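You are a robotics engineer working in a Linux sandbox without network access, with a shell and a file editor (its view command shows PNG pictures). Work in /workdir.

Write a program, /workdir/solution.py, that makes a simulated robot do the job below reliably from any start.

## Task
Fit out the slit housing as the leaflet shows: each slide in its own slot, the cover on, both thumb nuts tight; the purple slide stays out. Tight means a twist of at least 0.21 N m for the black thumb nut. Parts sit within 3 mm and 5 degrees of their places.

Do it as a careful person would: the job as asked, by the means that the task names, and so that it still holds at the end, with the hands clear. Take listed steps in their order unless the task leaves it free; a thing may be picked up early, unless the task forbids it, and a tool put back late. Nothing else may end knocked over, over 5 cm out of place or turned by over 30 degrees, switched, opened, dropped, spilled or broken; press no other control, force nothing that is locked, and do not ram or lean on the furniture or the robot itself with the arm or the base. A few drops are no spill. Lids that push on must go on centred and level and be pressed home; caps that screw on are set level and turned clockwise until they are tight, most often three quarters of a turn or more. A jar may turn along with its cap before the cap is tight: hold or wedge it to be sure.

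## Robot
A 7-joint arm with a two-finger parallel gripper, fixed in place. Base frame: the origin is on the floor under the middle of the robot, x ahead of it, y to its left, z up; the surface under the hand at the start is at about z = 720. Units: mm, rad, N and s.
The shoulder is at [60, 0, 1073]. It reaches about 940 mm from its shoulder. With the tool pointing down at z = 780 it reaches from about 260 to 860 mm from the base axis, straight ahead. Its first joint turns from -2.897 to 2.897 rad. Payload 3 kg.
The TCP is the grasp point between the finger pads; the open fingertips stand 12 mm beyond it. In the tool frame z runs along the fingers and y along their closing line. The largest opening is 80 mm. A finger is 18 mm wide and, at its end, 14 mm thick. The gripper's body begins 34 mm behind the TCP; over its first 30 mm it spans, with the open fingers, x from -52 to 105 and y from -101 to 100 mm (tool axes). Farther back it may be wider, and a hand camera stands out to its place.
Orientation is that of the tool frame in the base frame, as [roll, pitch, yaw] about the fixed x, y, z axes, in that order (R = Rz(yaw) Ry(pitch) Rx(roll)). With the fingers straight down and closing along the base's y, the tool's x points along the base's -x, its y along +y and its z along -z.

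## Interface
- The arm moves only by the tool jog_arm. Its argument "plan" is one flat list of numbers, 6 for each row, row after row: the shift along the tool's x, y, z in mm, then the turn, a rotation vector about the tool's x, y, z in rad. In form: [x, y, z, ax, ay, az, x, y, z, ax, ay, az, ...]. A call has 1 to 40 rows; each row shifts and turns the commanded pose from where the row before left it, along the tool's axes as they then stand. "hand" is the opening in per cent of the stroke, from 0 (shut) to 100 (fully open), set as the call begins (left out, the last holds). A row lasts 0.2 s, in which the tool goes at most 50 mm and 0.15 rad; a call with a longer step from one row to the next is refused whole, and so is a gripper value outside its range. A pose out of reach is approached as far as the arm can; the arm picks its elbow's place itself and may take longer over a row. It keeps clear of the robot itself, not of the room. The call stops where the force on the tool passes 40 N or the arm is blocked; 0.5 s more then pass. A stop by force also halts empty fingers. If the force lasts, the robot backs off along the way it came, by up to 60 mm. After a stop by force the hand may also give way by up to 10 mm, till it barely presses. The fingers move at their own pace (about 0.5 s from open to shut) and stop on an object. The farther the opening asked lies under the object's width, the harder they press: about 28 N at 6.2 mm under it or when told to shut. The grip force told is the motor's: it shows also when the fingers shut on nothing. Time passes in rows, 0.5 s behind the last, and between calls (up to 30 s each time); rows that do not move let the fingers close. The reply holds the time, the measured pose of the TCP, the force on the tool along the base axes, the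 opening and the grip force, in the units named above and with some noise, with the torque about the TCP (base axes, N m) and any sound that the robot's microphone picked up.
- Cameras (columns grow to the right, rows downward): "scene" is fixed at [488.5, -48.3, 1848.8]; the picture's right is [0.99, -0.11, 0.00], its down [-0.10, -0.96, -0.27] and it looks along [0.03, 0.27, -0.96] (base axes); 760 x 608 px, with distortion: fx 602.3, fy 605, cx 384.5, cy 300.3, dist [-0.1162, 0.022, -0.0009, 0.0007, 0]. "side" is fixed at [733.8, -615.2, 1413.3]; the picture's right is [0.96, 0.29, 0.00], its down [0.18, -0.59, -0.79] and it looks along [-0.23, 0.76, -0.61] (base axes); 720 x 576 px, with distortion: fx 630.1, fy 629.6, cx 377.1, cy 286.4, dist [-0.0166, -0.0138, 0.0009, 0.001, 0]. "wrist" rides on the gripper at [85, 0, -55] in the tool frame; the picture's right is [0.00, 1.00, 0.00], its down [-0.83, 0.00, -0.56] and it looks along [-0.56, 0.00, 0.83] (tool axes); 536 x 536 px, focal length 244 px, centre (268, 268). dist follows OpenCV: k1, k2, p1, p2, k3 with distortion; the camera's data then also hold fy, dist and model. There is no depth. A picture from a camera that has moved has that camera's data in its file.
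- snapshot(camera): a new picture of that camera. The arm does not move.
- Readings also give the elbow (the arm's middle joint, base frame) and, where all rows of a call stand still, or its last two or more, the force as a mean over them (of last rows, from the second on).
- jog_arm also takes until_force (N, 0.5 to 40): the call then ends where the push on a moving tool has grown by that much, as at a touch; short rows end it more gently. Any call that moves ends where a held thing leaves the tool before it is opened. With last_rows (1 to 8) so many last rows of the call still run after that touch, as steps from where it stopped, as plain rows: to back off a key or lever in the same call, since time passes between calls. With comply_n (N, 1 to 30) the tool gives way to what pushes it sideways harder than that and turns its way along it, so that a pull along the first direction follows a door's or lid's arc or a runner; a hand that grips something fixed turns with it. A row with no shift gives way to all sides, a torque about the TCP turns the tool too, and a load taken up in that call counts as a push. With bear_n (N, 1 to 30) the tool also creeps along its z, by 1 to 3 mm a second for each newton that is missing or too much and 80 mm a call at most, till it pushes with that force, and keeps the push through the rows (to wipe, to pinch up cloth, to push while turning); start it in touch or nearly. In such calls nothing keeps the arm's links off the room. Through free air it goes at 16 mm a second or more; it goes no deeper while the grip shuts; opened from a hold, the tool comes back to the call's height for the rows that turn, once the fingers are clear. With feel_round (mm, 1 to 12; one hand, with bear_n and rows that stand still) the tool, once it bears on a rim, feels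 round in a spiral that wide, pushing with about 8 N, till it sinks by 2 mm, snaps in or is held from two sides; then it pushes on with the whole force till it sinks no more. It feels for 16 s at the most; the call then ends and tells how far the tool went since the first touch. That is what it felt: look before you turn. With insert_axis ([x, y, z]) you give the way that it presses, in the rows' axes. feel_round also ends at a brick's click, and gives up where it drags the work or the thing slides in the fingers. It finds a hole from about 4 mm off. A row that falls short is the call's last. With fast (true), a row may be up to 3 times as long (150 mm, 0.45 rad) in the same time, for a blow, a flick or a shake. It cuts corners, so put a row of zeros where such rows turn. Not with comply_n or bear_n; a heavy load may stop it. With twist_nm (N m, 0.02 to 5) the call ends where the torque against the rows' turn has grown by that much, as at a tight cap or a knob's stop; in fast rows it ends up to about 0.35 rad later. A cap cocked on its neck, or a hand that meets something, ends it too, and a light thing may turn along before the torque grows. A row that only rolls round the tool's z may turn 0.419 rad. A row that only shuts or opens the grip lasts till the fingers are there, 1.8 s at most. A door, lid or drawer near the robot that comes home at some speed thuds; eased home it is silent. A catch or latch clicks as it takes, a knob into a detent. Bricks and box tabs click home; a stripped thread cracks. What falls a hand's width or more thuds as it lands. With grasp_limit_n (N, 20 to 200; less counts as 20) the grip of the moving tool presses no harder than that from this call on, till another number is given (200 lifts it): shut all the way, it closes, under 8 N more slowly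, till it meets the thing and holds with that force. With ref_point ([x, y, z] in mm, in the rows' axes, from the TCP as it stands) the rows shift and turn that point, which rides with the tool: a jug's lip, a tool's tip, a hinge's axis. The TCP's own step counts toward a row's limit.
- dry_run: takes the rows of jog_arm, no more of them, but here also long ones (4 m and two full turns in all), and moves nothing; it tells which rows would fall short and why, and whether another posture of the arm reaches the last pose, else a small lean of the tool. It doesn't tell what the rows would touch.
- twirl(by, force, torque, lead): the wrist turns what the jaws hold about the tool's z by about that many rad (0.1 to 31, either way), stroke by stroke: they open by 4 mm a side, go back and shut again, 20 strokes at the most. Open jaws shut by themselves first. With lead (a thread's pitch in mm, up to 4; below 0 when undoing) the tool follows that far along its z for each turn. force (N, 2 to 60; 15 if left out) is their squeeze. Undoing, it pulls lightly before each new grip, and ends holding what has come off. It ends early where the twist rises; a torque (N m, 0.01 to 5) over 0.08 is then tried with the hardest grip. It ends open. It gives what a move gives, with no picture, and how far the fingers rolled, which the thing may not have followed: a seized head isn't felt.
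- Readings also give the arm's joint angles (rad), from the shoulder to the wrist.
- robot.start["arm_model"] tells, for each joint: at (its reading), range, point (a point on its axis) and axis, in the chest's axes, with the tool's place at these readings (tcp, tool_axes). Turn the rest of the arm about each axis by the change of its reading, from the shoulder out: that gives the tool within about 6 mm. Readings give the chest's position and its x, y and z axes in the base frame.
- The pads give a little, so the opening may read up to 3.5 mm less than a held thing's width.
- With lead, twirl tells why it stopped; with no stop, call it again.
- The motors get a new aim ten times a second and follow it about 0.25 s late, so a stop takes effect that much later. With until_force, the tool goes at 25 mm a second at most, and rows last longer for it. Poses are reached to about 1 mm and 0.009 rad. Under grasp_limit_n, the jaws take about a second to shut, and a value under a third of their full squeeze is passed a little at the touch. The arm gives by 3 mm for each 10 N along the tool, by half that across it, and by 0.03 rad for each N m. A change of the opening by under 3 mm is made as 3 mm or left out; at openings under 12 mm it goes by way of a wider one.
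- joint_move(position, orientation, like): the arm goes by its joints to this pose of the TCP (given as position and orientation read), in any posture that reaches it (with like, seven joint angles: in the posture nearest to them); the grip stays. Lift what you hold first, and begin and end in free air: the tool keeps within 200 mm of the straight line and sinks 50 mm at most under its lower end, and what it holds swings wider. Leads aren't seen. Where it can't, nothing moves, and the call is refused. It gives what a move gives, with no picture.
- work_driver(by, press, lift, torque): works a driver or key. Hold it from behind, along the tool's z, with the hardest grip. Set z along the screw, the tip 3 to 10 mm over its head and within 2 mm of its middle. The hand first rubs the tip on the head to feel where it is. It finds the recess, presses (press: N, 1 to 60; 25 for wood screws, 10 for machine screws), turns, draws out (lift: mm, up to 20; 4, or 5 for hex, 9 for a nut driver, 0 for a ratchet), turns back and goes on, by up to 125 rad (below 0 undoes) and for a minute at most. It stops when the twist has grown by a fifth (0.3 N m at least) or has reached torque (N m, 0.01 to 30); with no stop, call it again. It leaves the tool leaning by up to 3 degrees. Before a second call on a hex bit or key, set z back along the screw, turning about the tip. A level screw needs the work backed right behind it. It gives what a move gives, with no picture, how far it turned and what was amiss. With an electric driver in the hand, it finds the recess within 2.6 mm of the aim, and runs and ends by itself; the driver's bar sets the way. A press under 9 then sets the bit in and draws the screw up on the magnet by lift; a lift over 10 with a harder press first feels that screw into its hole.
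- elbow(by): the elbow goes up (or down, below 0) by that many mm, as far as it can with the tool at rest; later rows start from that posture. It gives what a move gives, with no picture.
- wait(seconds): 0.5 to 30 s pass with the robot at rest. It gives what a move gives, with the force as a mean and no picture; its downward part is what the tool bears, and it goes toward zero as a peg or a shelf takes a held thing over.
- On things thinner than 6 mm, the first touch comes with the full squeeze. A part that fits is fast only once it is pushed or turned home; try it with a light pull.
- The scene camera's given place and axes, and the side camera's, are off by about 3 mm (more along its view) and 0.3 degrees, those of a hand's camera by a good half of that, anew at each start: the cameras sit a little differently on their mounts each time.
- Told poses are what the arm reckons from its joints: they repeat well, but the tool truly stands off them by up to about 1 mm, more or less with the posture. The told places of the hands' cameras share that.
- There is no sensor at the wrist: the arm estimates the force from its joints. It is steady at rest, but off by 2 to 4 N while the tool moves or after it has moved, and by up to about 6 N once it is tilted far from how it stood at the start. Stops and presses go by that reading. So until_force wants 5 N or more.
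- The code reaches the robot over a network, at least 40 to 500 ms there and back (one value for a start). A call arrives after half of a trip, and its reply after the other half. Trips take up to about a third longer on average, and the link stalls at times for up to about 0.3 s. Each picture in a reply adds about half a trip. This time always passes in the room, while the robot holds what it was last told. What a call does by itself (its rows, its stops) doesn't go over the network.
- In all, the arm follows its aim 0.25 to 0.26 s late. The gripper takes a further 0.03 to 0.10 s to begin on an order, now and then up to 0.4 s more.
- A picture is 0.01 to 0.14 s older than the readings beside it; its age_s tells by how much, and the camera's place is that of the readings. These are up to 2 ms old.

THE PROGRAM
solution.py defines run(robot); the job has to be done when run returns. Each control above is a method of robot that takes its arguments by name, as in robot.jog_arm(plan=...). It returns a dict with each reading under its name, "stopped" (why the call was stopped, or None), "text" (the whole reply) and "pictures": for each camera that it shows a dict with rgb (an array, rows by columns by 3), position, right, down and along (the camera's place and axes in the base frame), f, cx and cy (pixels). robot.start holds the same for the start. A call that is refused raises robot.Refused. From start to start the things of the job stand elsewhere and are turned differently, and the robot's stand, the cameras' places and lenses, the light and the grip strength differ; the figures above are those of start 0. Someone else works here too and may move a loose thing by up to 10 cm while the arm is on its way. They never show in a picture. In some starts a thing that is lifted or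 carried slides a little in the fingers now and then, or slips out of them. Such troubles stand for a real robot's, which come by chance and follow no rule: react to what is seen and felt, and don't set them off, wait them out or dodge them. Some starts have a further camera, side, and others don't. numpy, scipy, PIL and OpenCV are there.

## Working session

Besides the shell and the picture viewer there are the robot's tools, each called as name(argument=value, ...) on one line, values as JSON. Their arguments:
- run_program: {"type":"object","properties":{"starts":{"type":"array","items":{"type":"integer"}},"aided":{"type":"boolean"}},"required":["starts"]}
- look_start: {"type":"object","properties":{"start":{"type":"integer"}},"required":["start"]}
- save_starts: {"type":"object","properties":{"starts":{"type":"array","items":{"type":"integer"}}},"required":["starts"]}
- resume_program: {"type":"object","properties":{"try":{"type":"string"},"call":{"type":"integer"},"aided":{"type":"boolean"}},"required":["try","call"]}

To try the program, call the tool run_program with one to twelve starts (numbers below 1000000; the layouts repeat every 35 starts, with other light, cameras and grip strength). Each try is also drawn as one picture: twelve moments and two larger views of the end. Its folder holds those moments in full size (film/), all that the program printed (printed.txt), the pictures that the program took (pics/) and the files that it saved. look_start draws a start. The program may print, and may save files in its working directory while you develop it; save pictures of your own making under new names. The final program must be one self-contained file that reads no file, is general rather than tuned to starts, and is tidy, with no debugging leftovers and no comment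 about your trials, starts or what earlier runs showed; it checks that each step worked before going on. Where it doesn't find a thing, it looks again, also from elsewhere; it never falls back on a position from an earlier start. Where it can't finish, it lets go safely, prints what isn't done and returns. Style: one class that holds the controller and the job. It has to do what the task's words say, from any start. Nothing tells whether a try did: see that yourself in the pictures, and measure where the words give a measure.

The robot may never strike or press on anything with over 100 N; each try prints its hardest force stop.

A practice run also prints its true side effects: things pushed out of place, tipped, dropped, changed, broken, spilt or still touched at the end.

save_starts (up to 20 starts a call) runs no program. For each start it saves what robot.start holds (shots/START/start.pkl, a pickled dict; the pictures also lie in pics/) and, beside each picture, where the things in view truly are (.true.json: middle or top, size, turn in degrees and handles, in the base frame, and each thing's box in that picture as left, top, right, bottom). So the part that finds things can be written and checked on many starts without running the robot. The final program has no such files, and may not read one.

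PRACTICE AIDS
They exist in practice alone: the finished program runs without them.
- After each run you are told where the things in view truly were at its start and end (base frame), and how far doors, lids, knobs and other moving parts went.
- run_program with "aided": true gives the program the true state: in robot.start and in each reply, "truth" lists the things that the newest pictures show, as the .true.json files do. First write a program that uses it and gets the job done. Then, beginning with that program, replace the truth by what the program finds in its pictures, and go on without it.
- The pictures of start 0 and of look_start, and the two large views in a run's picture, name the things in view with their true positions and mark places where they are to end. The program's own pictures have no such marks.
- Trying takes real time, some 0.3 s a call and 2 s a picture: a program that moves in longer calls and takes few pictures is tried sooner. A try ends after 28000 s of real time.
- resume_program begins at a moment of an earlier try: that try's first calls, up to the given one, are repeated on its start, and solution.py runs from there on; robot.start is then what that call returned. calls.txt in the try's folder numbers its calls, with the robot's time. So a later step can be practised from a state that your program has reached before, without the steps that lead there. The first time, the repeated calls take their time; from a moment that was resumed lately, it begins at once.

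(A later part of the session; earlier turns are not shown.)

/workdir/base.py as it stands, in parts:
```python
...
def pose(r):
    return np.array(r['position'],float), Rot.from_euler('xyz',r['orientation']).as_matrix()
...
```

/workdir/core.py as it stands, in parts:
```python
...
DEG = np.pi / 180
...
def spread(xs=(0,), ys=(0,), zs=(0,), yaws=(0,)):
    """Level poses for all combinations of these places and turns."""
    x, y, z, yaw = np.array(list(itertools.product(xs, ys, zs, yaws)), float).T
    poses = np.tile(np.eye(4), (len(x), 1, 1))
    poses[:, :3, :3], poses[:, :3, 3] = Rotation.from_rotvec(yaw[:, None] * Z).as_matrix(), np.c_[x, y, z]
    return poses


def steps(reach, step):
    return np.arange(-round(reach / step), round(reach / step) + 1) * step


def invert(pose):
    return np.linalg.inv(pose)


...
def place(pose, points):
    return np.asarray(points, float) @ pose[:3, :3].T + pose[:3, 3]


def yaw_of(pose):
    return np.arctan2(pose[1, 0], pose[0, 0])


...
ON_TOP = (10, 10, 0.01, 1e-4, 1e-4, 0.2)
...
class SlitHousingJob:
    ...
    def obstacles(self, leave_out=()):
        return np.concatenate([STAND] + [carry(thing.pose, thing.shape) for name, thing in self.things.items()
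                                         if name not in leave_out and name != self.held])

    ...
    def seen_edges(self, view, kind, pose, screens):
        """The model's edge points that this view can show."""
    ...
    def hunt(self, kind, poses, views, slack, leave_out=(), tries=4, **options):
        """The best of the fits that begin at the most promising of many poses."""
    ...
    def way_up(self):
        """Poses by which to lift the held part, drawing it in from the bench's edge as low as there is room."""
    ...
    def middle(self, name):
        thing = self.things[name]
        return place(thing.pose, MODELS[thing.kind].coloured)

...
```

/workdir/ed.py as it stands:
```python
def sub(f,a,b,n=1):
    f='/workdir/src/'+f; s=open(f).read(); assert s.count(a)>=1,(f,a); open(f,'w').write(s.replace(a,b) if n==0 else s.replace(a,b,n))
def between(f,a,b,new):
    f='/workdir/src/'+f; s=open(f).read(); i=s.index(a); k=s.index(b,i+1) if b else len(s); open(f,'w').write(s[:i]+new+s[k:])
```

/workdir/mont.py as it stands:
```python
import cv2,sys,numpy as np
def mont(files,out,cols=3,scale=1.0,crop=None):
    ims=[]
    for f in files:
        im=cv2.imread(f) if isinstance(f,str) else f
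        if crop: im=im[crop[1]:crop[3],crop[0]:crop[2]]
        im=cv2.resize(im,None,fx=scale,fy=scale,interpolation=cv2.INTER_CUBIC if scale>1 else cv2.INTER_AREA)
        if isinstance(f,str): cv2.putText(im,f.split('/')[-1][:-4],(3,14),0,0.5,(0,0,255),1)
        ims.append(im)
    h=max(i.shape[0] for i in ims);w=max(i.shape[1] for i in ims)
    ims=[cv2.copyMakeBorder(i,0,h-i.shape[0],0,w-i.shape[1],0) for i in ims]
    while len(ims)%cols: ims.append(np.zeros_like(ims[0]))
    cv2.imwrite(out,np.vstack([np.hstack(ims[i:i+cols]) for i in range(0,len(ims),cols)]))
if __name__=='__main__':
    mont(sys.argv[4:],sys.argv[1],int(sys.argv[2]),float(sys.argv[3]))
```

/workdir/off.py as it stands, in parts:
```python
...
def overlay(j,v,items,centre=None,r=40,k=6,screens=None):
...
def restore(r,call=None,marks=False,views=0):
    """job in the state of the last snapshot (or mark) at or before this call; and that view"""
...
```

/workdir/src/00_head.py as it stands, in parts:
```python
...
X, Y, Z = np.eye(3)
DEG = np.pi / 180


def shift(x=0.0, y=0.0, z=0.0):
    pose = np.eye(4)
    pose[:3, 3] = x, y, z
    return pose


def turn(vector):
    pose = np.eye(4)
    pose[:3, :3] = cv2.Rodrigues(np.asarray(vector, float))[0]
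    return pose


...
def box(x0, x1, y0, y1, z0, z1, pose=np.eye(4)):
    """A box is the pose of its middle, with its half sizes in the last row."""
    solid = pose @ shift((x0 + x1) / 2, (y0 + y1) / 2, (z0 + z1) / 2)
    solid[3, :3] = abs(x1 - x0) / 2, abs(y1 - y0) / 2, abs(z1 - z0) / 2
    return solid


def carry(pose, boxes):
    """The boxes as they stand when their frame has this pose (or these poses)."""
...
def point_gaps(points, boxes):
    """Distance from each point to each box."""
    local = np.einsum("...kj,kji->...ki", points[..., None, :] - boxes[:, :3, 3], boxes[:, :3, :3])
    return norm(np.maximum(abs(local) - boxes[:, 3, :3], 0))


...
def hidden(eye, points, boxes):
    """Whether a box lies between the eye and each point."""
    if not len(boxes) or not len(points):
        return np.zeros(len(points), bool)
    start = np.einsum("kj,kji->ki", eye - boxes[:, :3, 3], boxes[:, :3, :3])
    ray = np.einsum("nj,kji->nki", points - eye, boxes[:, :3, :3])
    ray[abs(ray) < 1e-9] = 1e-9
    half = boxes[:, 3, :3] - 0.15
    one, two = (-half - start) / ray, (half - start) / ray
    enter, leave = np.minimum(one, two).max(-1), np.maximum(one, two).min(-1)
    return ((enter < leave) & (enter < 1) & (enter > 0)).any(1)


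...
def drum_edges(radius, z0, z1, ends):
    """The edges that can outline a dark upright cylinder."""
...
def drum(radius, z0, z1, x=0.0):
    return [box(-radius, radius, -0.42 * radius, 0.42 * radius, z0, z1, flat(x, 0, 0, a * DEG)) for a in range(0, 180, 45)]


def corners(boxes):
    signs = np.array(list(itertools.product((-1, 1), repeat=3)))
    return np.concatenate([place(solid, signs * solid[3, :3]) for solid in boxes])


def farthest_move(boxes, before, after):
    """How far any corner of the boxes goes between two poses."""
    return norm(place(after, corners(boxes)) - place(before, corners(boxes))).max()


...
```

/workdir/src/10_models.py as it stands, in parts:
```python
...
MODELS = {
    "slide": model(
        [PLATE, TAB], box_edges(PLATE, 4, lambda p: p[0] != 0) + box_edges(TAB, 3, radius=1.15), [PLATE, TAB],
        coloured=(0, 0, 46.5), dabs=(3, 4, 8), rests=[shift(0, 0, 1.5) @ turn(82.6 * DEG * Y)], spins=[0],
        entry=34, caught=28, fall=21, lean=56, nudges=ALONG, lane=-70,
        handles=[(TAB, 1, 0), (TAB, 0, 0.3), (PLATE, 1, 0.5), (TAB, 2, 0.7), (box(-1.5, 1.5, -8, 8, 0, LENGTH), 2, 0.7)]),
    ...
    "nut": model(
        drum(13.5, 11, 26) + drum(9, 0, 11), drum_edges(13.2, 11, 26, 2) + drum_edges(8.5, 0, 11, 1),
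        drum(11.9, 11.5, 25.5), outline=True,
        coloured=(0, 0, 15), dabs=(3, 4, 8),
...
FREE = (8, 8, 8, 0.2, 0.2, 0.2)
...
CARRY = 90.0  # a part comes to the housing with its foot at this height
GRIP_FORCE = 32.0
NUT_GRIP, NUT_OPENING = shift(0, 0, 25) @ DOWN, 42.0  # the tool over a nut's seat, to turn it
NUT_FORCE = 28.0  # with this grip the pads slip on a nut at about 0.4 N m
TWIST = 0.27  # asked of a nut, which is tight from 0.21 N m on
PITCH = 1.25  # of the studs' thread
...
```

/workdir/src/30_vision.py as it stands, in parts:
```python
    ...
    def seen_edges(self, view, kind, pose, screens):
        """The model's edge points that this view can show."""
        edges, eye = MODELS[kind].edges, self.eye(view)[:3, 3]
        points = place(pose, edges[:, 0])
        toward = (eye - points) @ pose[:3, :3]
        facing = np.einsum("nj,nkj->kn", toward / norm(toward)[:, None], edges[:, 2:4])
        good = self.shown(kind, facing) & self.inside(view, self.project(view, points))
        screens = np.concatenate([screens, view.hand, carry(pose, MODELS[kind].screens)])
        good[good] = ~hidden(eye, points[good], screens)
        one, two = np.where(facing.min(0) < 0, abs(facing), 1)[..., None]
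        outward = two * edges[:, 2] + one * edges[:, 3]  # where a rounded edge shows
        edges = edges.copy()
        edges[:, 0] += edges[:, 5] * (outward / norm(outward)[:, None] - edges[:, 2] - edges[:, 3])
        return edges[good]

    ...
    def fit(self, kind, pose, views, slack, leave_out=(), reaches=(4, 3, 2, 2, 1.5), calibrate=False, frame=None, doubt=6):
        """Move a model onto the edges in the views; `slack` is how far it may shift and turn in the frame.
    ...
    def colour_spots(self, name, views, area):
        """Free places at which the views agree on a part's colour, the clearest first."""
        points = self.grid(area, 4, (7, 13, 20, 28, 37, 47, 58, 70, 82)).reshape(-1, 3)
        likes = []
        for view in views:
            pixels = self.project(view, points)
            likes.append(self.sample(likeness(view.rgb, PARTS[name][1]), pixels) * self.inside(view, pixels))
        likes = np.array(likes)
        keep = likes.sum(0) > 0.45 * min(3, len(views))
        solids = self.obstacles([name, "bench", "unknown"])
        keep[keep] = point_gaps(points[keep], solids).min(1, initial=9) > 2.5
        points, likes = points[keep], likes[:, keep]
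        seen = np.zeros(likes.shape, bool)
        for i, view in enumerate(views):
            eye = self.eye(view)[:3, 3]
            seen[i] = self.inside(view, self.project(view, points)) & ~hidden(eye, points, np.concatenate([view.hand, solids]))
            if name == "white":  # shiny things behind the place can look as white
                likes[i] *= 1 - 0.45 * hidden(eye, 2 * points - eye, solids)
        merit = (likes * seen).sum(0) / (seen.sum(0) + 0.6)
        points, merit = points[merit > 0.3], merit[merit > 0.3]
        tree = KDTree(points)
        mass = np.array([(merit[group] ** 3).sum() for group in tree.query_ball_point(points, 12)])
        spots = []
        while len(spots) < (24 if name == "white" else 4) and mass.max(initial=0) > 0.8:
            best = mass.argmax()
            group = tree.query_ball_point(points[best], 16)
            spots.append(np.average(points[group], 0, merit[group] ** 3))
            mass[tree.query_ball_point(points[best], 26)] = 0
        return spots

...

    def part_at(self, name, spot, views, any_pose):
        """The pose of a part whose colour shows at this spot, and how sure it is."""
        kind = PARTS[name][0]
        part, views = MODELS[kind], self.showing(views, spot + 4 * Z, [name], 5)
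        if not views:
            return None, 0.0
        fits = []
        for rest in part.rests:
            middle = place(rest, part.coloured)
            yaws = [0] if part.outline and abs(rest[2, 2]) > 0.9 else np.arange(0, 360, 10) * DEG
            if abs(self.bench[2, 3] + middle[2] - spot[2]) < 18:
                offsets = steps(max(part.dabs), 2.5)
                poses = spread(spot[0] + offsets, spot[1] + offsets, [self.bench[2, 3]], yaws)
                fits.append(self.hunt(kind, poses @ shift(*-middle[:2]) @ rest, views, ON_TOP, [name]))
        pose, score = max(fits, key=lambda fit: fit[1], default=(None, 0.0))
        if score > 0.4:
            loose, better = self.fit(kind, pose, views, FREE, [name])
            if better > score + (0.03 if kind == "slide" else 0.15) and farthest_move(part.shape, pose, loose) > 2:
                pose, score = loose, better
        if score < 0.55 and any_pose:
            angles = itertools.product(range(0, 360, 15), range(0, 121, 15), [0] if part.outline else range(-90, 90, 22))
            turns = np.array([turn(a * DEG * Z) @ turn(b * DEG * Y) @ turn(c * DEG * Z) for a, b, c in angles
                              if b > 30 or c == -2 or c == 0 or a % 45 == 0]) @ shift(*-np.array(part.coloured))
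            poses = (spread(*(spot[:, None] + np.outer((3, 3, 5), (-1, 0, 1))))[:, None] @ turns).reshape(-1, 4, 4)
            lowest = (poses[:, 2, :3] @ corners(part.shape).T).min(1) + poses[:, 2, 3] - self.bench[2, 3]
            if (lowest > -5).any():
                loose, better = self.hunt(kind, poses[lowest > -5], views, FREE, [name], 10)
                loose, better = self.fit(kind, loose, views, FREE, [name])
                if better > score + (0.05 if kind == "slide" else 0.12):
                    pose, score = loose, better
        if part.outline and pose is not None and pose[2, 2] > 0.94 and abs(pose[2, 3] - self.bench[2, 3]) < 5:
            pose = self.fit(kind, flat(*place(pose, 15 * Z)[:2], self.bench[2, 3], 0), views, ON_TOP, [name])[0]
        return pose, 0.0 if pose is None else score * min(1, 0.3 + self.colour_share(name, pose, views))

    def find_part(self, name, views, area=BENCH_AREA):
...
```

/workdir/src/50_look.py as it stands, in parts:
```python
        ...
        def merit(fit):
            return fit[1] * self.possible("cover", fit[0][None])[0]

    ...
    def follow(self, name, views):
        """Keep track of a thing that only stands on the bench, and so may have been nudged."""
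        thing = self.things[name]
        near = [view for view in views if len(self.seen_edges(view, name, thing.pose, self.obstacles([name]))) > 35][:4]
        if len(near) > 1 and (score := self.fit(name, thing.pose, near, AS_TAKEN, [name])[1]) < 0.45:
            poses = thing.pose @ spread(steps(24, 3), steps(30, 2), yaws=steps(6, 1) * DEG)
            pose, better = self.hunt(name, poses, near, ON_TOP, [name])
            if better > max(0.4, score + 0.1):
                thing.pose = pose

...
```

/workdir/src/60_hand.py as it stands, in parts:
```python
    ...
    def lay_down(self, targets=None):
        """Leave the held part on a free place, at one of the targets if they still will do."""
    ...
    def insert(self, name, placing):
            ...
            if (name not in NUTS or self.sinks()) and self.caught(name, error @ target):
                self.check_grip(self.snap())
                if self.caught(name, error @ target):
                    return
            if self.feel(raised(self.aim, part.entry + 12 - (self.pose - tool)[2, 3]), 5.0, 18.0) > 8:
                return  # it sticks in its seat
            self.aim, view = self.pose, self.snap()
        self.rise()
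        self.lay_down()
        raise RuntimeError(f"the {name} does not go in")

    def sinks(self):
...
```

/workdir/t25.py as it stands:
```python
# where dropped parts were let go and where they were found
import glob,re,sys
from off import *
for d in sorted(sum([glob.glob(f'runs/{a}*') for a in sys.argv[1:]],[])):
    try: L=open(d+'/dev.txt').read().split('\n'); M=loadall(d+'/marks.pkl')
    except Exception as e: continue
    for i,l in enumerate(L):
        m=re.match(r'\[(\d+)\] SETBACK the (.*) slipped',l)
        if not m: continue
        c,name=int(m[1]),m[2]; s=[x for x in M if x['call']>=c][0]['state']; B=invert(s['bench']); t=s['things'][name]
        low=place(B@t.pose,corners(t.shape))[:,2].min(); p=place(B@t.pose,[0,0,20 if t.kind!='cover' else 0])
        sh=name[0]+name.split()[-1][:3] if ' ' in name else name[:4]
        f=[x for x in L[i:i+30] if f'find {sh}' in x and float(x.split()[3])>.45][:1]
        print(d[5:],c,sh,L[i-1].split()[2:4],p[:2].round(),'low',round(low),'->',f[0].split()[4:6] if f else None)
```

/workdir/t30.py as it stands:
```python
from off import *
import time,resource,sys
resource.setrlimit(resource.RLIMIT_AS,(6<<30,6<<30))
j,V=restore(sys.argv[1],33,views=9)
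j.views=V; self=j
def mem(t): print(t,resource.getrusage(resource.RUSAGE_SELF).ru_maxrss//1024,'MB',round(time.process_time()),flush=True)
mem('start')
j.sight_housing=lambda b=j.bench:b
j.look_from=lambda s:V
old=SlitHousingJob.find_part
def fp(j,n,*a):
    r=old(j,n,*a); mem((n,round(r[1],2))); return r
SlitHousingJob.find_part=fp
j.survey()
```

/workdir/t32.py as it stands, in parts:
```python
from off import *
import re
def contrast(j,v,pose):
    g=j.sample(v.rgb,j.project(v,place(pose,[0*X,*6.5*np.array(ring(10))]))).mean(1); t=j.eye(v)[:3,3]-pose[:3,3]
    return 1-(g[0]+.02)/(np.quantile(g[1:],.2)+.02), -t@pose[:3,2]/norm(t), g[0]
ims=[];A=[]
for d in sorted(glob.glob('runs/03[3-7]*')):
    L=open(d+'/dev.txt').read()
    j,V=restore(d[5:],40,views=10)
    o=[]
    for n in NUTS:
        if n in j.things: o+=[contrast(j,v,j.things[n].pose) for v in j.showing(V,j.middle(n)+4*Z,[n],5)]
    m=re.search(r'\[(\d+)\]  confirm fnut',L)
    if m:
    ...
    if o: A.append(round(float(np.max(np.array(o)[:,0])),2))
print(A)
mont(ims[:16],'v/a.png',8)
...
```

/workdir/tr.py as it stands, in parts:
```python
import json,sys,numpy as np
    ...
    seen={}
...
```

View /workdir/v/a.png

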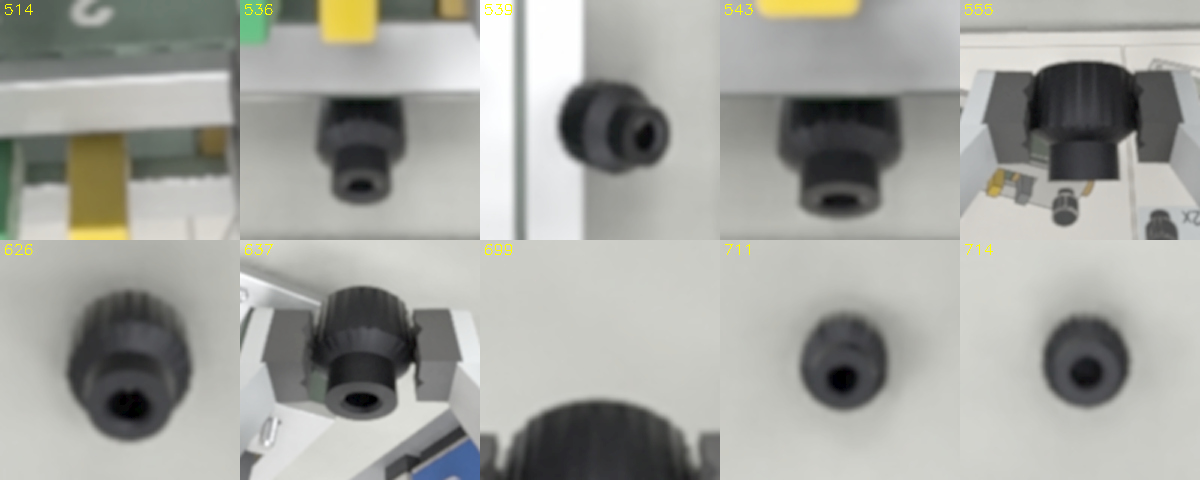

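```bash
cd /workdir && export OMP_NUM_THREADS=1 OPENBLAS_NUM_THREADS=1 && sed -i "s/03\[3-7\]/03[35-7]/" t32.py && python3 t32.py
```

```text
[0.21, 0.18, 0.34, -0.09, 0.34, 0.4, 0.04, 0.19, 0.27, 0.11, 0.28, 0.13, 0.17, 0.06, 0.33, 0.09, 0.18, 0.1, 0.36, 0.21, 0.06, 0.28, 0.05, 0.18, 0.2, 0.36, 0.06]
[array([0.87, 0.98, 0.  ]), array([0.88, 0.94, 0.  ]), array([0.76, 0.97, 0.04])]
[array([ 0.45, -0.86,  0.04]), array([-4.6 , -0.72,  0.84]), array([ 0.34, -0.87,  0.05]), array([-0.05, -0.7 ,  0.79])]
```

View /workdir/v/a.png

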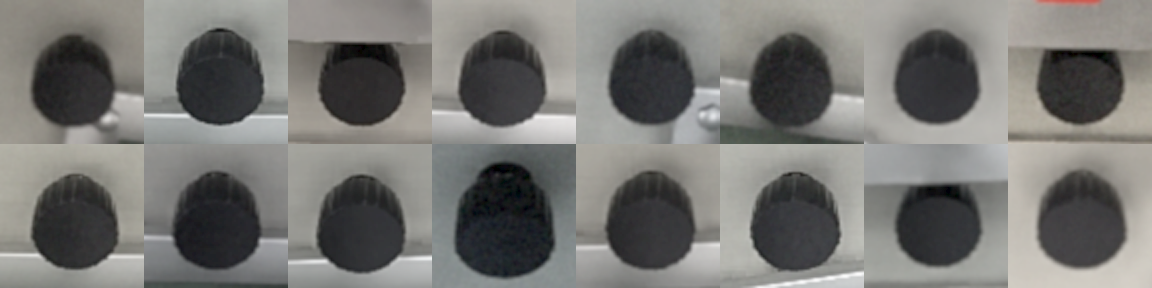

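```bash
cd /workdir && export OMP_NUM_THREADS=1 OPENBLAS_NUM_THREADS=1 && grep -B9 -A3 'red slipped' runs/037_start40/dev.txt | cut -c1-140; sed -n 254,261p runs/037_start40/calls.txt | tr '\n' ' '; echo; grep -B4 -A3 'cassette slipped' runs/037_start42/dev.txt | cut -c1-140; grep 'find block' runs/037_start42/dev.txt; grep -A4 'PICK red' runs/037_start42/dev.txt | cut -c1-140 | head -12;  grep -A4 'PICK fnut' runs/037_start42/dev.txt runs/037_start38/dev.txt -h | cut -c1-140; python3 t25.py 03
```

```text
[237]   grip 0.62/0.92 (0.0,0.1,0.3|-0.0,0.1,0.1) 
[240]   grip 0.61/0.90 (-0.5,0.1,-0.0|0.0,0.1,-0.0) 
[242]   stop feel lay_down r 12: touch 734.1 0.3
[244]  laid down {'red': ('(-452.6,-96.5,1.5)', True)}
[244] PICK red (-479.9,-49.2,19.1) w16 o30 lean33 cost1.9 slant0
[251]  confirm red 0.69/0.69 moved 2.9 [-2.5 -1.4  0. ]
[260]   grip 0.30/0.94 (-0.2,-0.1,-0.3|0.0,0.0,-0.0) 
[260] INSERT red lean50 cam+0.8 h22 cost1.1
[261]   stop travel insert the held thing left the tool 851.2 0.51
[261] SETBACK the red slipped out of the fingers
[262]   SOUND ['heard: thud, thud, thud']
[275]  find red 0.00 
[275]  looked round (-476.2,-60.6,121.4)
254 487.3 s jog_arm 255 488.4 s jog_arm 256 489.5 s jog_arm 257 492.0 s jog_arm 258 493.9 s jog_arm 259 497.8 s jog_arm 260 498.2 s snapshot 261 500.8 s joint_move 
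[74]  SITS fcas 0.78/0.78 0.0
[74] PICK scas (-128.5,-70.9,49.5) w12 o26 lean0 cost0.1 slant0
[80]  confirm scas 0.81/0.81 moved 0.6 [-0.1  0.5 -0. ]
[90]   stop feel lift r 8: the held thing left the tool 831.2 -0.11
[90] SETBACK the second cassette slipped out of the fingers
[101]  find scas 0.66 (-123.6,-77.8,11.0) t90
[101]  looked round (-129.7,-61.7,79.1)
[101] PICK scas (-124.0,-126.8,18.7) w16 o30 lean35 cost2.2 slant0
[31]  find block 0.81 (-296.4,18.7,-0.0) 9
[230] PICK red (-312.6,162.2,19.1) w16 o30 lean53 cost1.6 slant0
[235]  confirm red 0.72/0.72 moved 0.2 [-0.  -0.2 -0. ]
[241]   stop feel reach_down r 8: touch 742.9 0.04
[241] SETBACK the hand met something on its way down to the red
[253]  find red 0.75 (-264.5,168.9,1.5) t83
--
[253] PICK red (-310.7,162.6,17.6) w16 o30 lean53 cost2.2 slant0
[260]  confirm red 0.74/0.74 moved 0.2 [-0.1 -0.1  0. ]
[266]   stop feel reach_down r 8: touch 742.9 -0.1
[266] SETBACK the hand met something on its way down to the red
[278]  find red 0.77 (-264.3,168.8,1.5) t83
--
[516] PICK fnut (-0.5,-69.5,20.0) w27 o41 lean0 cost0.3 slant0
[520]  confirm fnut 0.72/0.72 moved 0.4 [-0.3 -0.3 -0. ]
[528] SETBACK the fingers missed the first nut
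[539]  find fnut 0.81 (-65.3,-97.9,-0.0) t0
[539]  looked round (-0.5,-69.8,15.0)
[539] PICK fnut (-65.3,-97.9,18.5) w27 o41 lean0 cost0.2 slant0
[543]  confirm fnut 0.71/0.71 moved 0.2 [-0.1  0.2  0. ]
[560]   grip 0.47/0.75 (-0.4,0.0,-0.5|0.1,-0.0,0.0) 
[560] INSERT fnut lean0 cam+0.0 h0 cost0.0
[563]   housing 0.56/0.56 (-0.0,0.3,0.1|-0.0,-0.0,0.0)
--
[428] PICK fnut (59.1,-80.8,20.8) w27 o41 lean0 cost0.7 slant0
[432]  confirm fnut 0.73/0.73 moved 0.6 [-0.6 -0.  -0. ]
[437] SETBACK the fingers missed the first nut
[449]  find fnut 0.77 (-31.3,-106.7,0.0) t0
[449]  looked round (58.7,-81.3,15.0)
[449] PICK fnut (-31.3,-106.7,18.5) w27 o41 lean0 cost1.2 slant0
[453]  confirm fnut 0.71/0.71 moved 0.6 [-0.6 -0.  -0. ]
[473]   grip 0.43/0.70 (-0.6,-0.1,-0.2|0.0,-0.0,-0.0) 
[473] INSERT fnut lean0 cam-0.0 h0 cost0.0
[476]   housing 0.40/0.40 (0.0,0.0,0.0|0.0,-0.0,0.0)
033_start26 320 whit ['feel', 'lift'] [ 66. -65.] low 66 -> ['(90.8,-54.1,10.9)', 't94']
033_start29 47 fcas ['feel', 'lift'] [-375.  182.] low 37 -> ['(-373.5,181.2,0.0)', 't0']
033_start29 194 gree ['feel', 'lift'] [-121.  -90.] low 12 -> ['(-105.8,-100.1,1.5)', 't83']
033_start29 373 blue ['feel', 'lift'] [-252.  137.] low 41 -> ['(-233.1,142.3,3.6)', 't85']
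035_start30 285 red ['feel', 'lift'] [242. -43.] low 73 -> ['(164.7,-65.2,9.5)', 't93']
035_start31 441 cove ['travel', 'insert'] [282.  95.] low 156 -> ['(274.6,99.2,14.0)', '70']
035_start31 468 cove ['feel', 'lift'] [273. 100.] low 22 -> ['(284.6,104.9,14.0)', '70']
035_start31 640 cove ['travel', 'insert'] [241.  75.] low 15 -> ['(268.9,82.7,14.0)', '72']
035_start31 684 cove ['feel', 'lift'] [274. 101.] low 22 -> ['(283.3,84.0,14.0)', '70']
035_start33 354 blue ['travel', 'insert'] [178. -59.] low 79 -> ['(205.7,-58.9,1.5)', 't83']
035_start34 183 gree ['feel', 'lift'] [-159.   45.] low 13 -> ['(-137.6,57.2,29.0)', 't109']
035_start4 137 yell ['feel', 'lift'] [236. -45.] low 44 -> ['(211.8,-41.0,1.5)', 't83']
035_start4 455 gree ['feel', 'lift'] [-281.  190.] low 49 -> ['(-310.0,182.0,1.5)', 't83']
035_start4 510 gree ["['heard:", "thud']"] [416. -67.] low 176 -> None
036_start31 447 cove ['travel', 'insert'] [1. 0.] low 90 -> ['(-0.7,0.9,50.0)', '-0']
037_start40 261 red ['travel', 'insert'] [-475.  -87.] low 111 -> None
037_start41 116 yell ['feel', 'lift'] [-351.  -74.] low 40 -> ['(-361.3,-51.9,1.5)', 't83']
037_start42 90 scas ['feel', 'lift'] [-130.  -62.] low 62 -> ['(-123.6,-77.8,11.0)', 't90']
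037_start45 529 snut ['feel', 'lift'] [-50.  18.] low 82 -> ['(-50.7,50.3,-1.9)', 't20']
```

View /workdir/runs/037_start42/film.png

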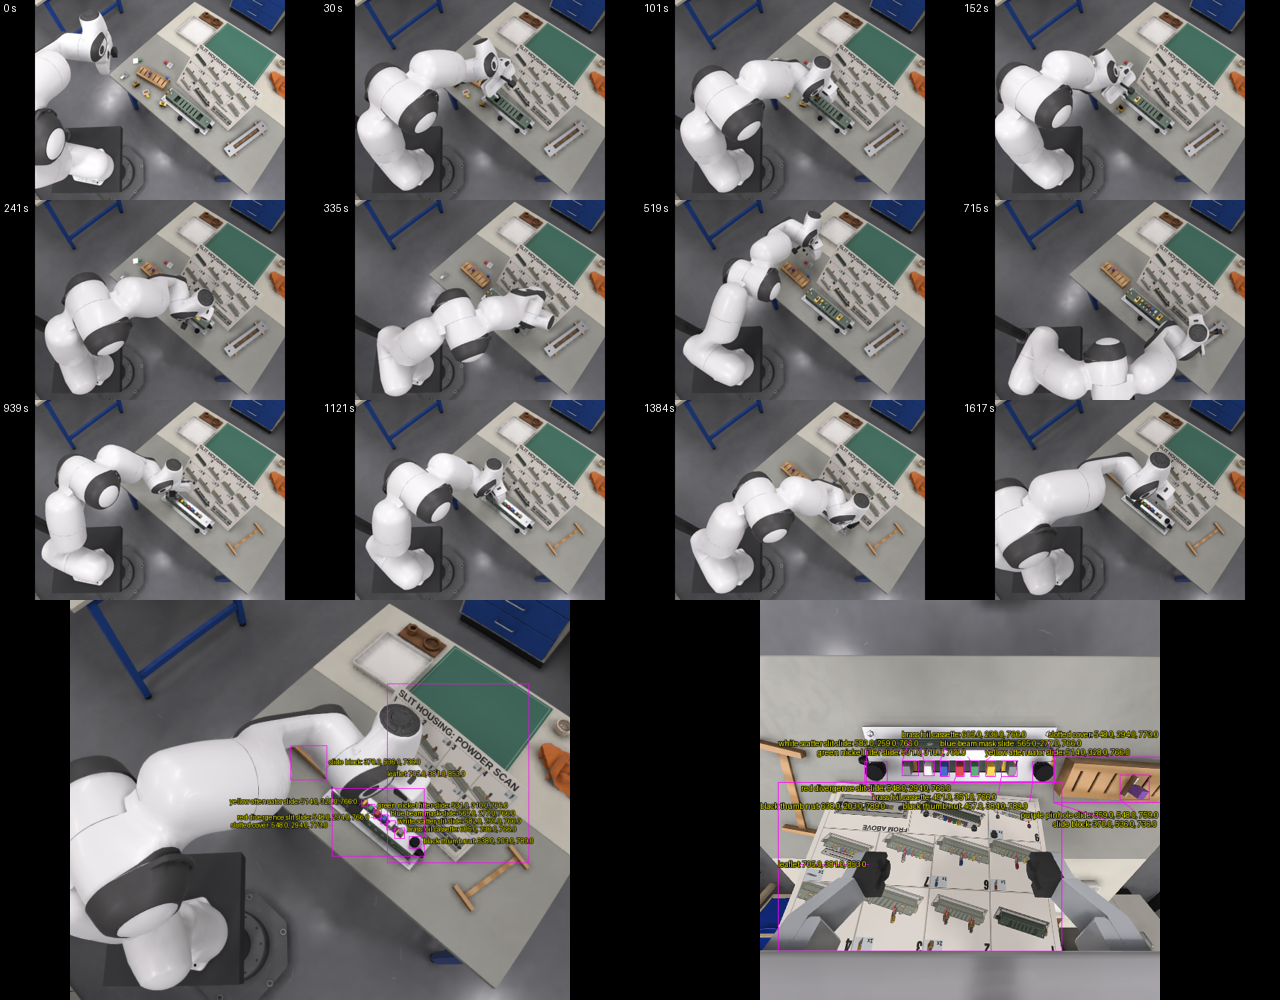

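```bash
cd /workdir && export OMP_NUM_THREADS=1 OPENBLAS_NUM_THREADS=1 && cat > t33.py <<'E'
# t33.py RUN name lastcall: track a thing through the snapshots
from off import *
import sys
r,name,last=sys.argv[1],sys.argv[2],int(sys.argv[3])
j,V=restore(r,last,views=200); P=restore(r,45)[0].things[name].pose; o=[]
for v in V:
    if len(j.seen_edges(v,name,P,j.obstacles([name])))>35:
        Q,s=j.hunt(name,P@spread(steps(24,3),steps(45,3),yaws=steps(18,1.5)*DEG),[v],ON_TOP,[name]); D=invert(P)@Q
        if s>.4: o.append(f'{v.call}:{s:.1f}({D[0,3]:.0f},{D[1,3]:.0f},{yaw_of(D)/DEG:.0f})')
print(' '.join(o))
E
python3 t33.py 037_start42 block 300; grep 'PICK\|INSERT' runs/037_start42/dev.txt | head -10
```

```text
4:0.8(0,0,-0) 7:0.8(-0,-0,0) 10:0.8(0,0,-0) 13:0.8(-0,-0,0) 31:0.8(-0,-0,-0) 40:0.8(-0,0,-0) 51:0.8(3,26,-13) 59:0.8(3,26,-13) 65:0.7(3,26,-13) 71:0.8(4,27,-13) 74:0.8(3,26,-13) 80:0.8(3,27,-13) 101:0.9(4,26,-13) 111:0.8(3,26,-13) 127:0.8(3,26,-13) 134:0.5(8,25,-13) 158:0.8(3,26,-12) 169:0.7(3,26,-13) 176:0.8(3,26,-13) 182:0.8(3,26,-13) 188:0.8(3,26,-13) 191:0.7(3,25,-12) 213:0.8(3,26,-13) 219:0.8(3,26,-13) 227:0.8(4,26,-12) 235:0.8(4,26,-13) 246:0.8(3,26,-13) 250:0.8(3,26,-13) 253:0.8(3,27,-13) 260:0.8(3,26,-13) 271:0.8(4,27,-13) 275:0.8(4,27,-13) 278:0.8(4,27,-13) 285:0.8(4,27,-13) 299:0.8(3,27,-13)
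[34] PICK fcas (-339.9,-81.0,48.7) w12 o26 lean0 cost0.1 slant0
[51] INSERT fcas lean0 cam-0.0 h0 cost0.0
[74] PICK scas (-128.5,-70.9,49.5) w12 o26 lean0 cost0.1 slant0
[101] PICK scas (-124.0,-126.8,18.7) w16 o30 lean35 cost2.2 slant0
[127] INSERT scas lean55 cam-0.8 h12 cost0.4
[152] PICK yell (-242.8,-85.9,19.1) w16 o30 lean28 cost2.3 slant0
[169] INSERT yell lean55 cam+0.8 h16 cost0.5
[191] PICK gree (-450.4,64.9,19.1) w16 o30 lean28 cost1.7 slant0
[206] INSERT gree lean55 cam+0.8 h17 cost0.5
[230] PICK red (-312.6,162.2,19.1) w16 o30 lean53 cost1.6 slant0
```

```bash
cd /workdir && export OMP_NUM_THREADS=1 OPENBLAS_NUM_THREADS=1 && sed -n 1,24p runs/037_start42/dev.txt | grep 'purp\|\[[45]' | cut -c1-140; sed -n 41,52p runs/037_start42/calls.txt | tr '\n' ' '; cat > t34.py <<'E'
from off import *
j,v=restore('037_start42',51); print(place(invert(j.bench),j.pose[:3,3]))
k,w=restore('037_start42',40)
j.aim=j.pose=j.things['first cassette'].pose@invert(j.in_hand)
print([place(invert(j.bench),(p@j.in_hand)[:3,3]).round() for p in j.way_up()])
mont([overlay(k,w,[(t.kind,t.pose) for t in k.things.values()],k.middle('purple'),130,2),overlay(j,v,[(t.kind,t.pose) for t in k.things.values()],k.middle('purple'),130,2)],'v/a.png',2)
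E
python3 t34.py
```

```text
[31]  find purp 0.76 (-311.9,16.4,9.7) t0
[40]  confirm fcas 0.78/0.78 moved 0.5 [-0.3  0.3 -0. ]
[51]   grip 0.27/0.86 (-7.8,0.3,11.9|-0.2,0.0,0.0) 
[51] INSERT fcas lean0 cam-0.0 h0 cost0.0
[59]   housing 0.85/0.85 (0.1,0.3,0.0|-0.0,-0.0,0.0)
[59]   grip 0.58/0.83 (-0.0,-0.2,-0.0|0.2,0.0,-0.0) 
41 71.7 s jog_arm 42 74.8 s jog_arm 43 77.0 s jog_arm 44 78.7 s jog_arm 45 80.2 s jog_arm 46 81.9 s jog_arm 47 83.7 s jog_arm 48 86.8 s jog_arm 49 89.0 s jog_arm 50 90.1 s jog_arm 51 90.2 s snapshot 52 91.9 s joint_move [-340.97    6.66  130.7 ]
[array([-340.,  -81.,   12.]), array([-340.,  -57.,   12.]), array([-340.,  -57.,   42.]), array([-340.,   -1.,   42.]), array([-340.,   -1.,   82.]), array([-340.,    7.,   82.])]
```

View /workdir/v/a.png

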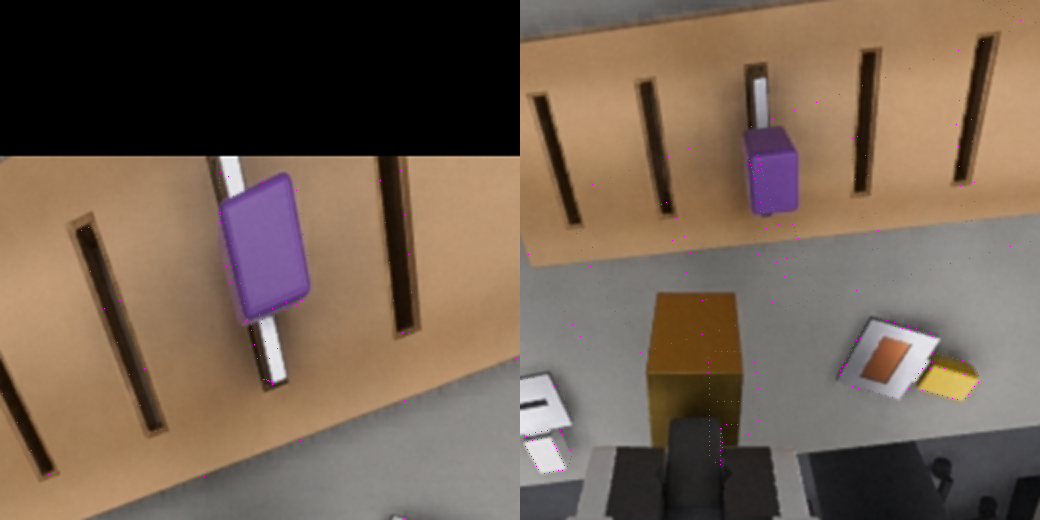

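```bash
cd /workdir && grep 'twirl\|resists' runs/037_start42/dev.txt | cut -c1-170 | tail -19; for d in runs/03[67]*; do echo -n "${d#*start}: "; grep '  resists' $d/dev.txt | awk '{printf "%s%s ", substr($3,1,1), $4}'; echo; done; grep -h "tight\|thumb" runs/037_start42/*.txt | grep -v '^\[' | head -3; ls runs/037_start42
```

```text
[594]   twirl 22.4 16.755 6 797.6 41.7 None
[599]   twirl 5.6 1.99 4 800.4 41.7 the twist at the wrist rose to the torque asked for
[604]   resists False 0.19
[607]   twirl 4.0 3.997 7 800.6 42.0 None
[611]   stop resists new r 3: the torque grew by the amount asked 800.6 0.02
[612]   resists True 0.19
[618]   twirl 4.0 2.531 5 801.4 42.8 the twist at the wrist rose to the torque asked for
[624]   stop resists new r 3: the torque grew by the amount asked 800.6 0.07
[625]   resists True 0.07
[681]   twirl 31.0 19.199 7 797.4 43.1 None
[686]   twirl 22.9 16.581 6 798.0 42.3 None
[691]   twirl 6.3 6.283 5 800.2 42.3 None
[698]   resists False 0.1
[704]   twirl 4.0 0.017 2 800.4 42.8 the twist at the wrist rose to the torque asked for
[711]   resists False 0.1
[717]   twirl 4.0 3.124 7 800.4 41.7 the twist at the wrist rose to the torque asked for
[724]   resists False 0.04
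[730]   twirl 4.0 2.653 5 801.6 41.7 the twist at the wrist rose to the torque asked for
[734]   resists False 0.09
20: T0.19 T0.2 T0.18 T0.47 
31: T0.25 F0.06 T0.33 T0.43 
34: T0.02 T0.24 T-0.08 
4: T-0.01 T0.15 T-0.02 T0.09 
35: F0.14 T0.06 T0.3 T0.5 F0.18 F0.33 
36: T0.16 T0.24 T0.05 T0.2 
37: T-0.13 T0.0 F-0.06 F-0.03 T-0.2 T-0.19 
38: F0.01 T-0.09 F0.17 T-0.11 T0.16 T0.03 
39: T0.16 T0.26 T0.36 T0.21 
40: 
41: F-0.21 T-0.03 T0.13 F0.27 T0.32 T0.15 
42: F0.19 T0.19 T0.07 F0.1 F0.1 F0.04 F0.09 
43: 
44: T0.16 T0.25 F0.25 T0.13 
45: T0.17 F-0.05 F-0.27 
46: T0.04 T0.2 T-0.01 T0.13 
calls.txt
dev.txt
film
film.png
marks.pkl
pics
printed.txt
solution.py
states.pkl
```

```bash
cd /workdir && cat runs/034_start26/printed.txt | cut -c1-200 | head -20; cat > solution.py <<'E'
import numpy as np
def run(robot):
    def sweep(tag, step, n=10):
        t=[]
        for _ in range(n):
            r=robot.jog_arm(plan=[0,0,0,0,0,step/2]*2); t.append(r['wrist_torque'][2])
        print(tag, r['width'], r['gripper_force'], t, round(float(np.mean(t[2:])),2), r['joint angles'][6])
    print(robot.start['gripper_force'], robot.start['joint angles'][6])
    robot.jog_arm(plan=[0.]*18, hand=52)
    sweep('open back', -0.06)
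    sweep('open cw', 0.03)
    sweep('open back', -0.03)
    for lim in (20, 28, 200):
        robot.jog_arm(plan=[0.]*18, hand=0, grasp_limit_n=lim)
        sweep(f'shut cw {lim}', 0.03)
        r=robot.wait(seconds=2); print(r['wrist_torque'])
        robot.jog_arm(plan=[0.]*18, hand=52)
        r=robot.wait(seconds=2); print(r['wrist_torque'])
        robot.jog_arm(plan=[0,0,0,0,0,-.3])
E
```

```text
102.0 101.0 [0.07, 0.17, 0.22, -0.08, 0.01, 0.1, 0.26, 0.37] 26.7 23.0
101.0 100.0 [0.14, 0.13, 0.14, 0.37, 0.24, 0.12, -0.09, 0.29] 26.7 22.0
100.0 99.0 [0.16, 0.14, 0.42, 0.36, 0.29, 0.18, 0.21, 0.19] 27.2 24.4
99.0 98.0 [0.18, -0.04, 0.39, 0.32, 0.36, 0.23, 0.18, 0.11] 27.0 24.1
98.0 97.0 [-0.01, -0.01, 0.42, 0.42, 0.42, 0.31, 0.36, 0.21] 27.2 24.1
97.0 96.0 [-0.01, 0.0, 0.35, 0.36, 0.31, 0.23, 0.12, 0.16] 27.2 24.2
96.0 95.0 [0.16, -0.05, 0.25, 0.31, 0.38, 0.47, 0.17, 0.0] 27.4 23.7
```

resume_program(try="037_start42", call=734)

```text
start 42: the program ran to its end; ended at 1698 s after 76 calls; force stops 0; side effects: none; picture: runs/038_start42/film.png
truly, at the start (base frame, mm): yellow attenuator slide middle [312.0, 413.0, 725.0], turned -70.0 degrees; green nickel filter slide middle [256.0, 656.0, 725.0], turned 4.0 degrees; red divergence slit slide middle [457.0, 617.0, 725.0], turned 143.0 degrees; blue beam mask slide middle [442.0, 497.0, 749.0], turned 54.0 degrees; white scatter slit slide middle [171.0, 547.0, 725.0], turned -131.0 degrees; brass foil cassette middle [250.0, 476.0, 749.0], turned 125.0 degrees; brass foil cassette middle [407.0, 334.0, 749.0], turned -112.0 degrees; slotted cover middle [861.0, 108.0, 737.0], turned 29.0 degrees; black thumb nut middle [499.0, 245.0, 733.0], turned 84.0 degrees; black thumb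 nut middle [587.0, 167.0, 733.0], turned 82.0 degrees; purple pinhole slide middle [338.0, 526.0, 759.0], turned -36.0 degrees; slide block middle [351.0, 516.0, 736.0], turned -36.0 degrees
truly, at the end (base frame, mm): yellow attenuator slide middle [514.0, 328.0, 766.0], turned 135.0 degrees; green nickel filter slide middle [531.0, 310.0, 766.0], turned 135.0 degrees; red divergence slit slide middle [548.0, 294.0, 766.0], turned 135.0 degrees; blue beam mask slide middle [565.0, 277.0, 766.0], turned -45.0 degrees; white scatter slit slide middle [582.0, 259.0, 766.0], turned 135.0 degrees; brass foil cassette middle [491.0, 351.0, 766.0], turned -45.0 degrees; brass foil cassette middle [605.0, 236.0, 766.0], turned 134.0 degrees; slotted cover middle [548.0, 294.0, 773.0], turned 135.0 degrees; black thumb nut middle [457.0, 384.0, 789.0], turned 89.0 degrees; black thumb nut middle [638.0, 203.0, 789.0], turned 111.0 degrees; leaflet middle [705.0, 381.0, 853.0], turned -50.0 degrees; cover rest middle [861.0, 108.0, 727.0], turned -61.0 degrees; slide block middle [370.0, 536.0, 736.0], turned -49.0 degrees; purple pinhole slide middle [359.0, 548.0, 759.0], turned -49.0 degrees
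23.4 -0.374
open back 41.7 0.0 [-0.02, -0.08, -0.05, -0.06, -0.11, -0.04, -0.13, -0.07, -0.05, -0.07] -0.07 -0.883
open cw 41.7 0.0 [-0.05, -0.12, -0.09, -0.06, -0.03, -0.14, -0.13, -0.1, -0.11, -0.07] -0.09 -0.627
open back 41.7 0.0 [-0.05, 0.01, -0.09, -0.08, -0.04, 0.0, -0.03, -0.05, -0.04, -0.05] -0.05 -0.883
shut cw 20 27.4 19.9 [-0.16, -0.17, 0.01, 0.02, 0.12, 0.14, 0.09, 0.02, -0.01, 0.13] 0.07 -0.634
[0.15, -0.1, -0.1]
[0.13, -0.14, -0.06]
shut cw 28 27.2 26.2 [-0.06, -0.23, -0.04, 0.12, 0.27, 0.3, 0.28, 0.21, 0.18, 0.23] 0.19 -0.627
[-0.11, -0.33, 0.02]
[0.08, -0.27, -0.06]
shut cw 200 26.6 39.7 [0.08, -0.02, 0.17, 0.2, 0.44, 0.2, 0.56, 0.58, 0.55, 0.51] 0.4 -0.632
[0.11, -0.2, 0.36]
[0.13, -0.31, 0.06]
```

```bash
cd /workdir && export OMP_NUM_THREADS=1 OPENBLAS_NUM_THREADS=1 && cat > /tmp/e.py <<'E'
from ed import *
# memory
sub('00_head.py','''    """Distance from each point to each box."""
''','''    """Distance from each point to each box."""
    if len(points) > BATCH:
        return np.concatenate([point_gaps(half, boxes) for half in np.array_split(points, 2)])
''')
sub('00_head.py','''        return np.zeros(len(points), bool)
''','''        return np.zeros(len(points), bool)
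    if len(points) > BATCH:
        return np.concatenate([hidden(eye, half, boxes) for half in np.array_split(points, 2)])
''')
sub('00_head.py','''DEG = np.pi / 180
''','''DEG = np.pi / 180
BATCH = 3000  # points worked on at a time, to spare memory
''')
sub('30_vision.py','''[(merit[group] ** 3).sum() for group in tree.query_ball_point(points, 12)]''','''[(merit[tree.query_ball_point(point, 12)] ** 3).sum() for point in points]''')
# nut
sub('10_models.py','''drum_edges(13.2, 11, 26, 2) + drum_edges(8.5, 0, 11, 1),
        drum(11.9, 11.5, 25.5), outline=True,''','''drum_edges(13.2, 11, 26, 2) + drum_edges(8.5, 0, 9, 1),
        drum(11.9, 11.5, 25.5) + drum(7.6, 0.5, 12), outline=True,''')
sub('30_vision.py','''        good[good] = ~hidden(eye, points[good], screens)
        one, two''','''        good[good] = ~hidden(eye, points[good], screens)
        if MODELS[kind].outline:
            good[good] = ~hidden(eye, 2 * points[good] - eye, carry(pose, MODELS[kind].screens))
        one, two''')
between('30_vision.py','        if score < 0.55 and any_pose:','        if part.outline and pose is not None','''        if any_pose and (score < 0.55 or part.outline and not any(pose is fit[0] for fit in fits)):
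            tilts, spins = (range(0, 181, 15), [0]) if part.outline else (range(0, 121, 15), range(-90, 90, 22))
            turns = np.array([turn(a * DEG * Z) @ turn(b * DEG * Y) @ turn(c * DEG * Z)
                              for a, b, c in itertools.product(range(0, 360, 15), tilts, spins)
                              if b > 30 or abs(c) < 10 or a % 45 == 0]) @ shift(*-np.array(part.coloured))
            poses = (spread(*(spot[:, None] + np.outer((3, 3, 5), (-1, 0, 1))))[:, None] @ turns).reshape(-1, 4, 4)
            if (over := self.over_bench(kind, poses)).any():
                loose, better = self.hunt(kind, poses[over], views, FREE, [name], 10)
                loose, better = self.fit(kind, loose, views, FREE, [name])
                if better > score + (0.12 if kind == "cassette" else 0.05) and self.over_bench(kind, loose):
                    pose, score = loose, better
''')
sub('30_vision.py','''            if better > score + (0.03 if kind == "slide" else 0.15) and farthest_move(part.shape, pose, loose) > 2:
''','''            if (better > score + (0.03 if kind == "slide" else 0.15) and farthest_move(part.shape, pose, loose) > 2
                    and self.over_bench(kind, loose)):
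''')
sub('30_vision.py','''    def part_at(self''','''    def over_bench(self, kind, poses):
        """Whether a part with these poses would not be sunk into the bench."""
        return (poses[..., 2, :3] @ corners(MODELS[kind].shape).T).min(-1) + poses[..., 2, 3] > self.bench[2, 3] - 5

    def part_at(self''')
sub('10_models.py','''NUT_FORCE = 28.0  # with this grip the pads slip on a nut at about 0.4 N m
''','')
sub('10_models.py','GRIP_FORCE = 32.0','GRIP_FORCE = 32.0  # with this grip the pads slip on a nut at about 0.4 N m')
sub('60_hand.py','NUT_FORCE','GRIP_FORCE')
sub('60_hand.py','''        self.lay_down()
        raise RuntimeError(f"the {name} does not go in")''','''        self.lay_down()
        self.things[name].sure = False
        raise RuntimeError(f"the {name} does not go in")''')
sub('50_look.py','spread(steps(24, 3), steps(30, 2), yaws=steps(6, 1) * DEG)','spread(steps(24, 3), steps(45, 2.5), yaws=steps(18, 1.2) * DEG)')
E
PYTHONPATH=/workdir python3 /tmp/e.py && sh build.sh && python3 t30.py 037_start43 | tail -1; cat > t35.py <<'E'
from off import *
ims=[]
for c in (539,714,756,767,816,799):
    j,V=restore('037_start45',c,views=3 if c!=799 else 9); n='second nut'; j.things.pop(n,None)
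    old=j.hunt; H=[]
    def hunt(*a,**k):
        r=old(*a,**k); H.append(f'{r[1]:.2f}t{np.degrees(np.arccos(r[0][2,2].clip(-1,1))):.0f}'); return r
    j.hunt=hunt
    P,s=j.find_part(n,V,(-150,350,-160,150)); print(c,round(s,2),place(invert(j.bench),P[:3,3]),np.degrees(np.arccos(P[2,2].clip(-1,1))).round(),H)
    if c in(539,714): ims+=[overlay(j,v,[('nut',P)],place(P,13*Z),32,3) for v in V]
    if c==539: k,v=restore('037_start45',543); print('confirm',j.fit('nut',P,[v],ON_TOP)[1]); ims.append(overlay(j,v,[('nut',P)],place(P,13*Z),48,2))
    if c==799: k,v=restore('037_start45',804); print('confirm',j.fit('nut',P,[v],ON_TOP)[1]); ims.append(overlay(j,v,[('nut',P)],place(P,13*Z),48,2))
mont([(255*(im/255.)**.6).astype(np.uint8) for im in ims],'v/a.png',4)
E
python3 t35.py
```

```text
('white', np.float64(0.76)) 274 MB 22
539 0.79 [-50.59  64.58  29.43] 154.0 ['0.45t0', '0.43t90', '0.37t180', '0.78t153']
confirm 0.7551218880445413
714 0.71 [246.56 -69.43  26.  ] 180.0 ['0.49t0', '0.32t90', '0.71t180']
756 0.72 [246.33 -69.52  26.  ] 180.0 ['0.49t0', '0.29t90', '0.72t180']
767 0.73 [246.61 -69.55  26.  ] 180.0 ['0.50t0', '0.30t90', '0.73t180']
816 0.72 [246.53 -69.38  26.  ] 180.0 ['0.50t0', '0.32t90', '0.72t180']
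799 0.71 [246.81 -69.74  26.  ] 180.0 ['0.40t0', '0.32t90', '0.71t180']
confirm 0.7610254034165682
```

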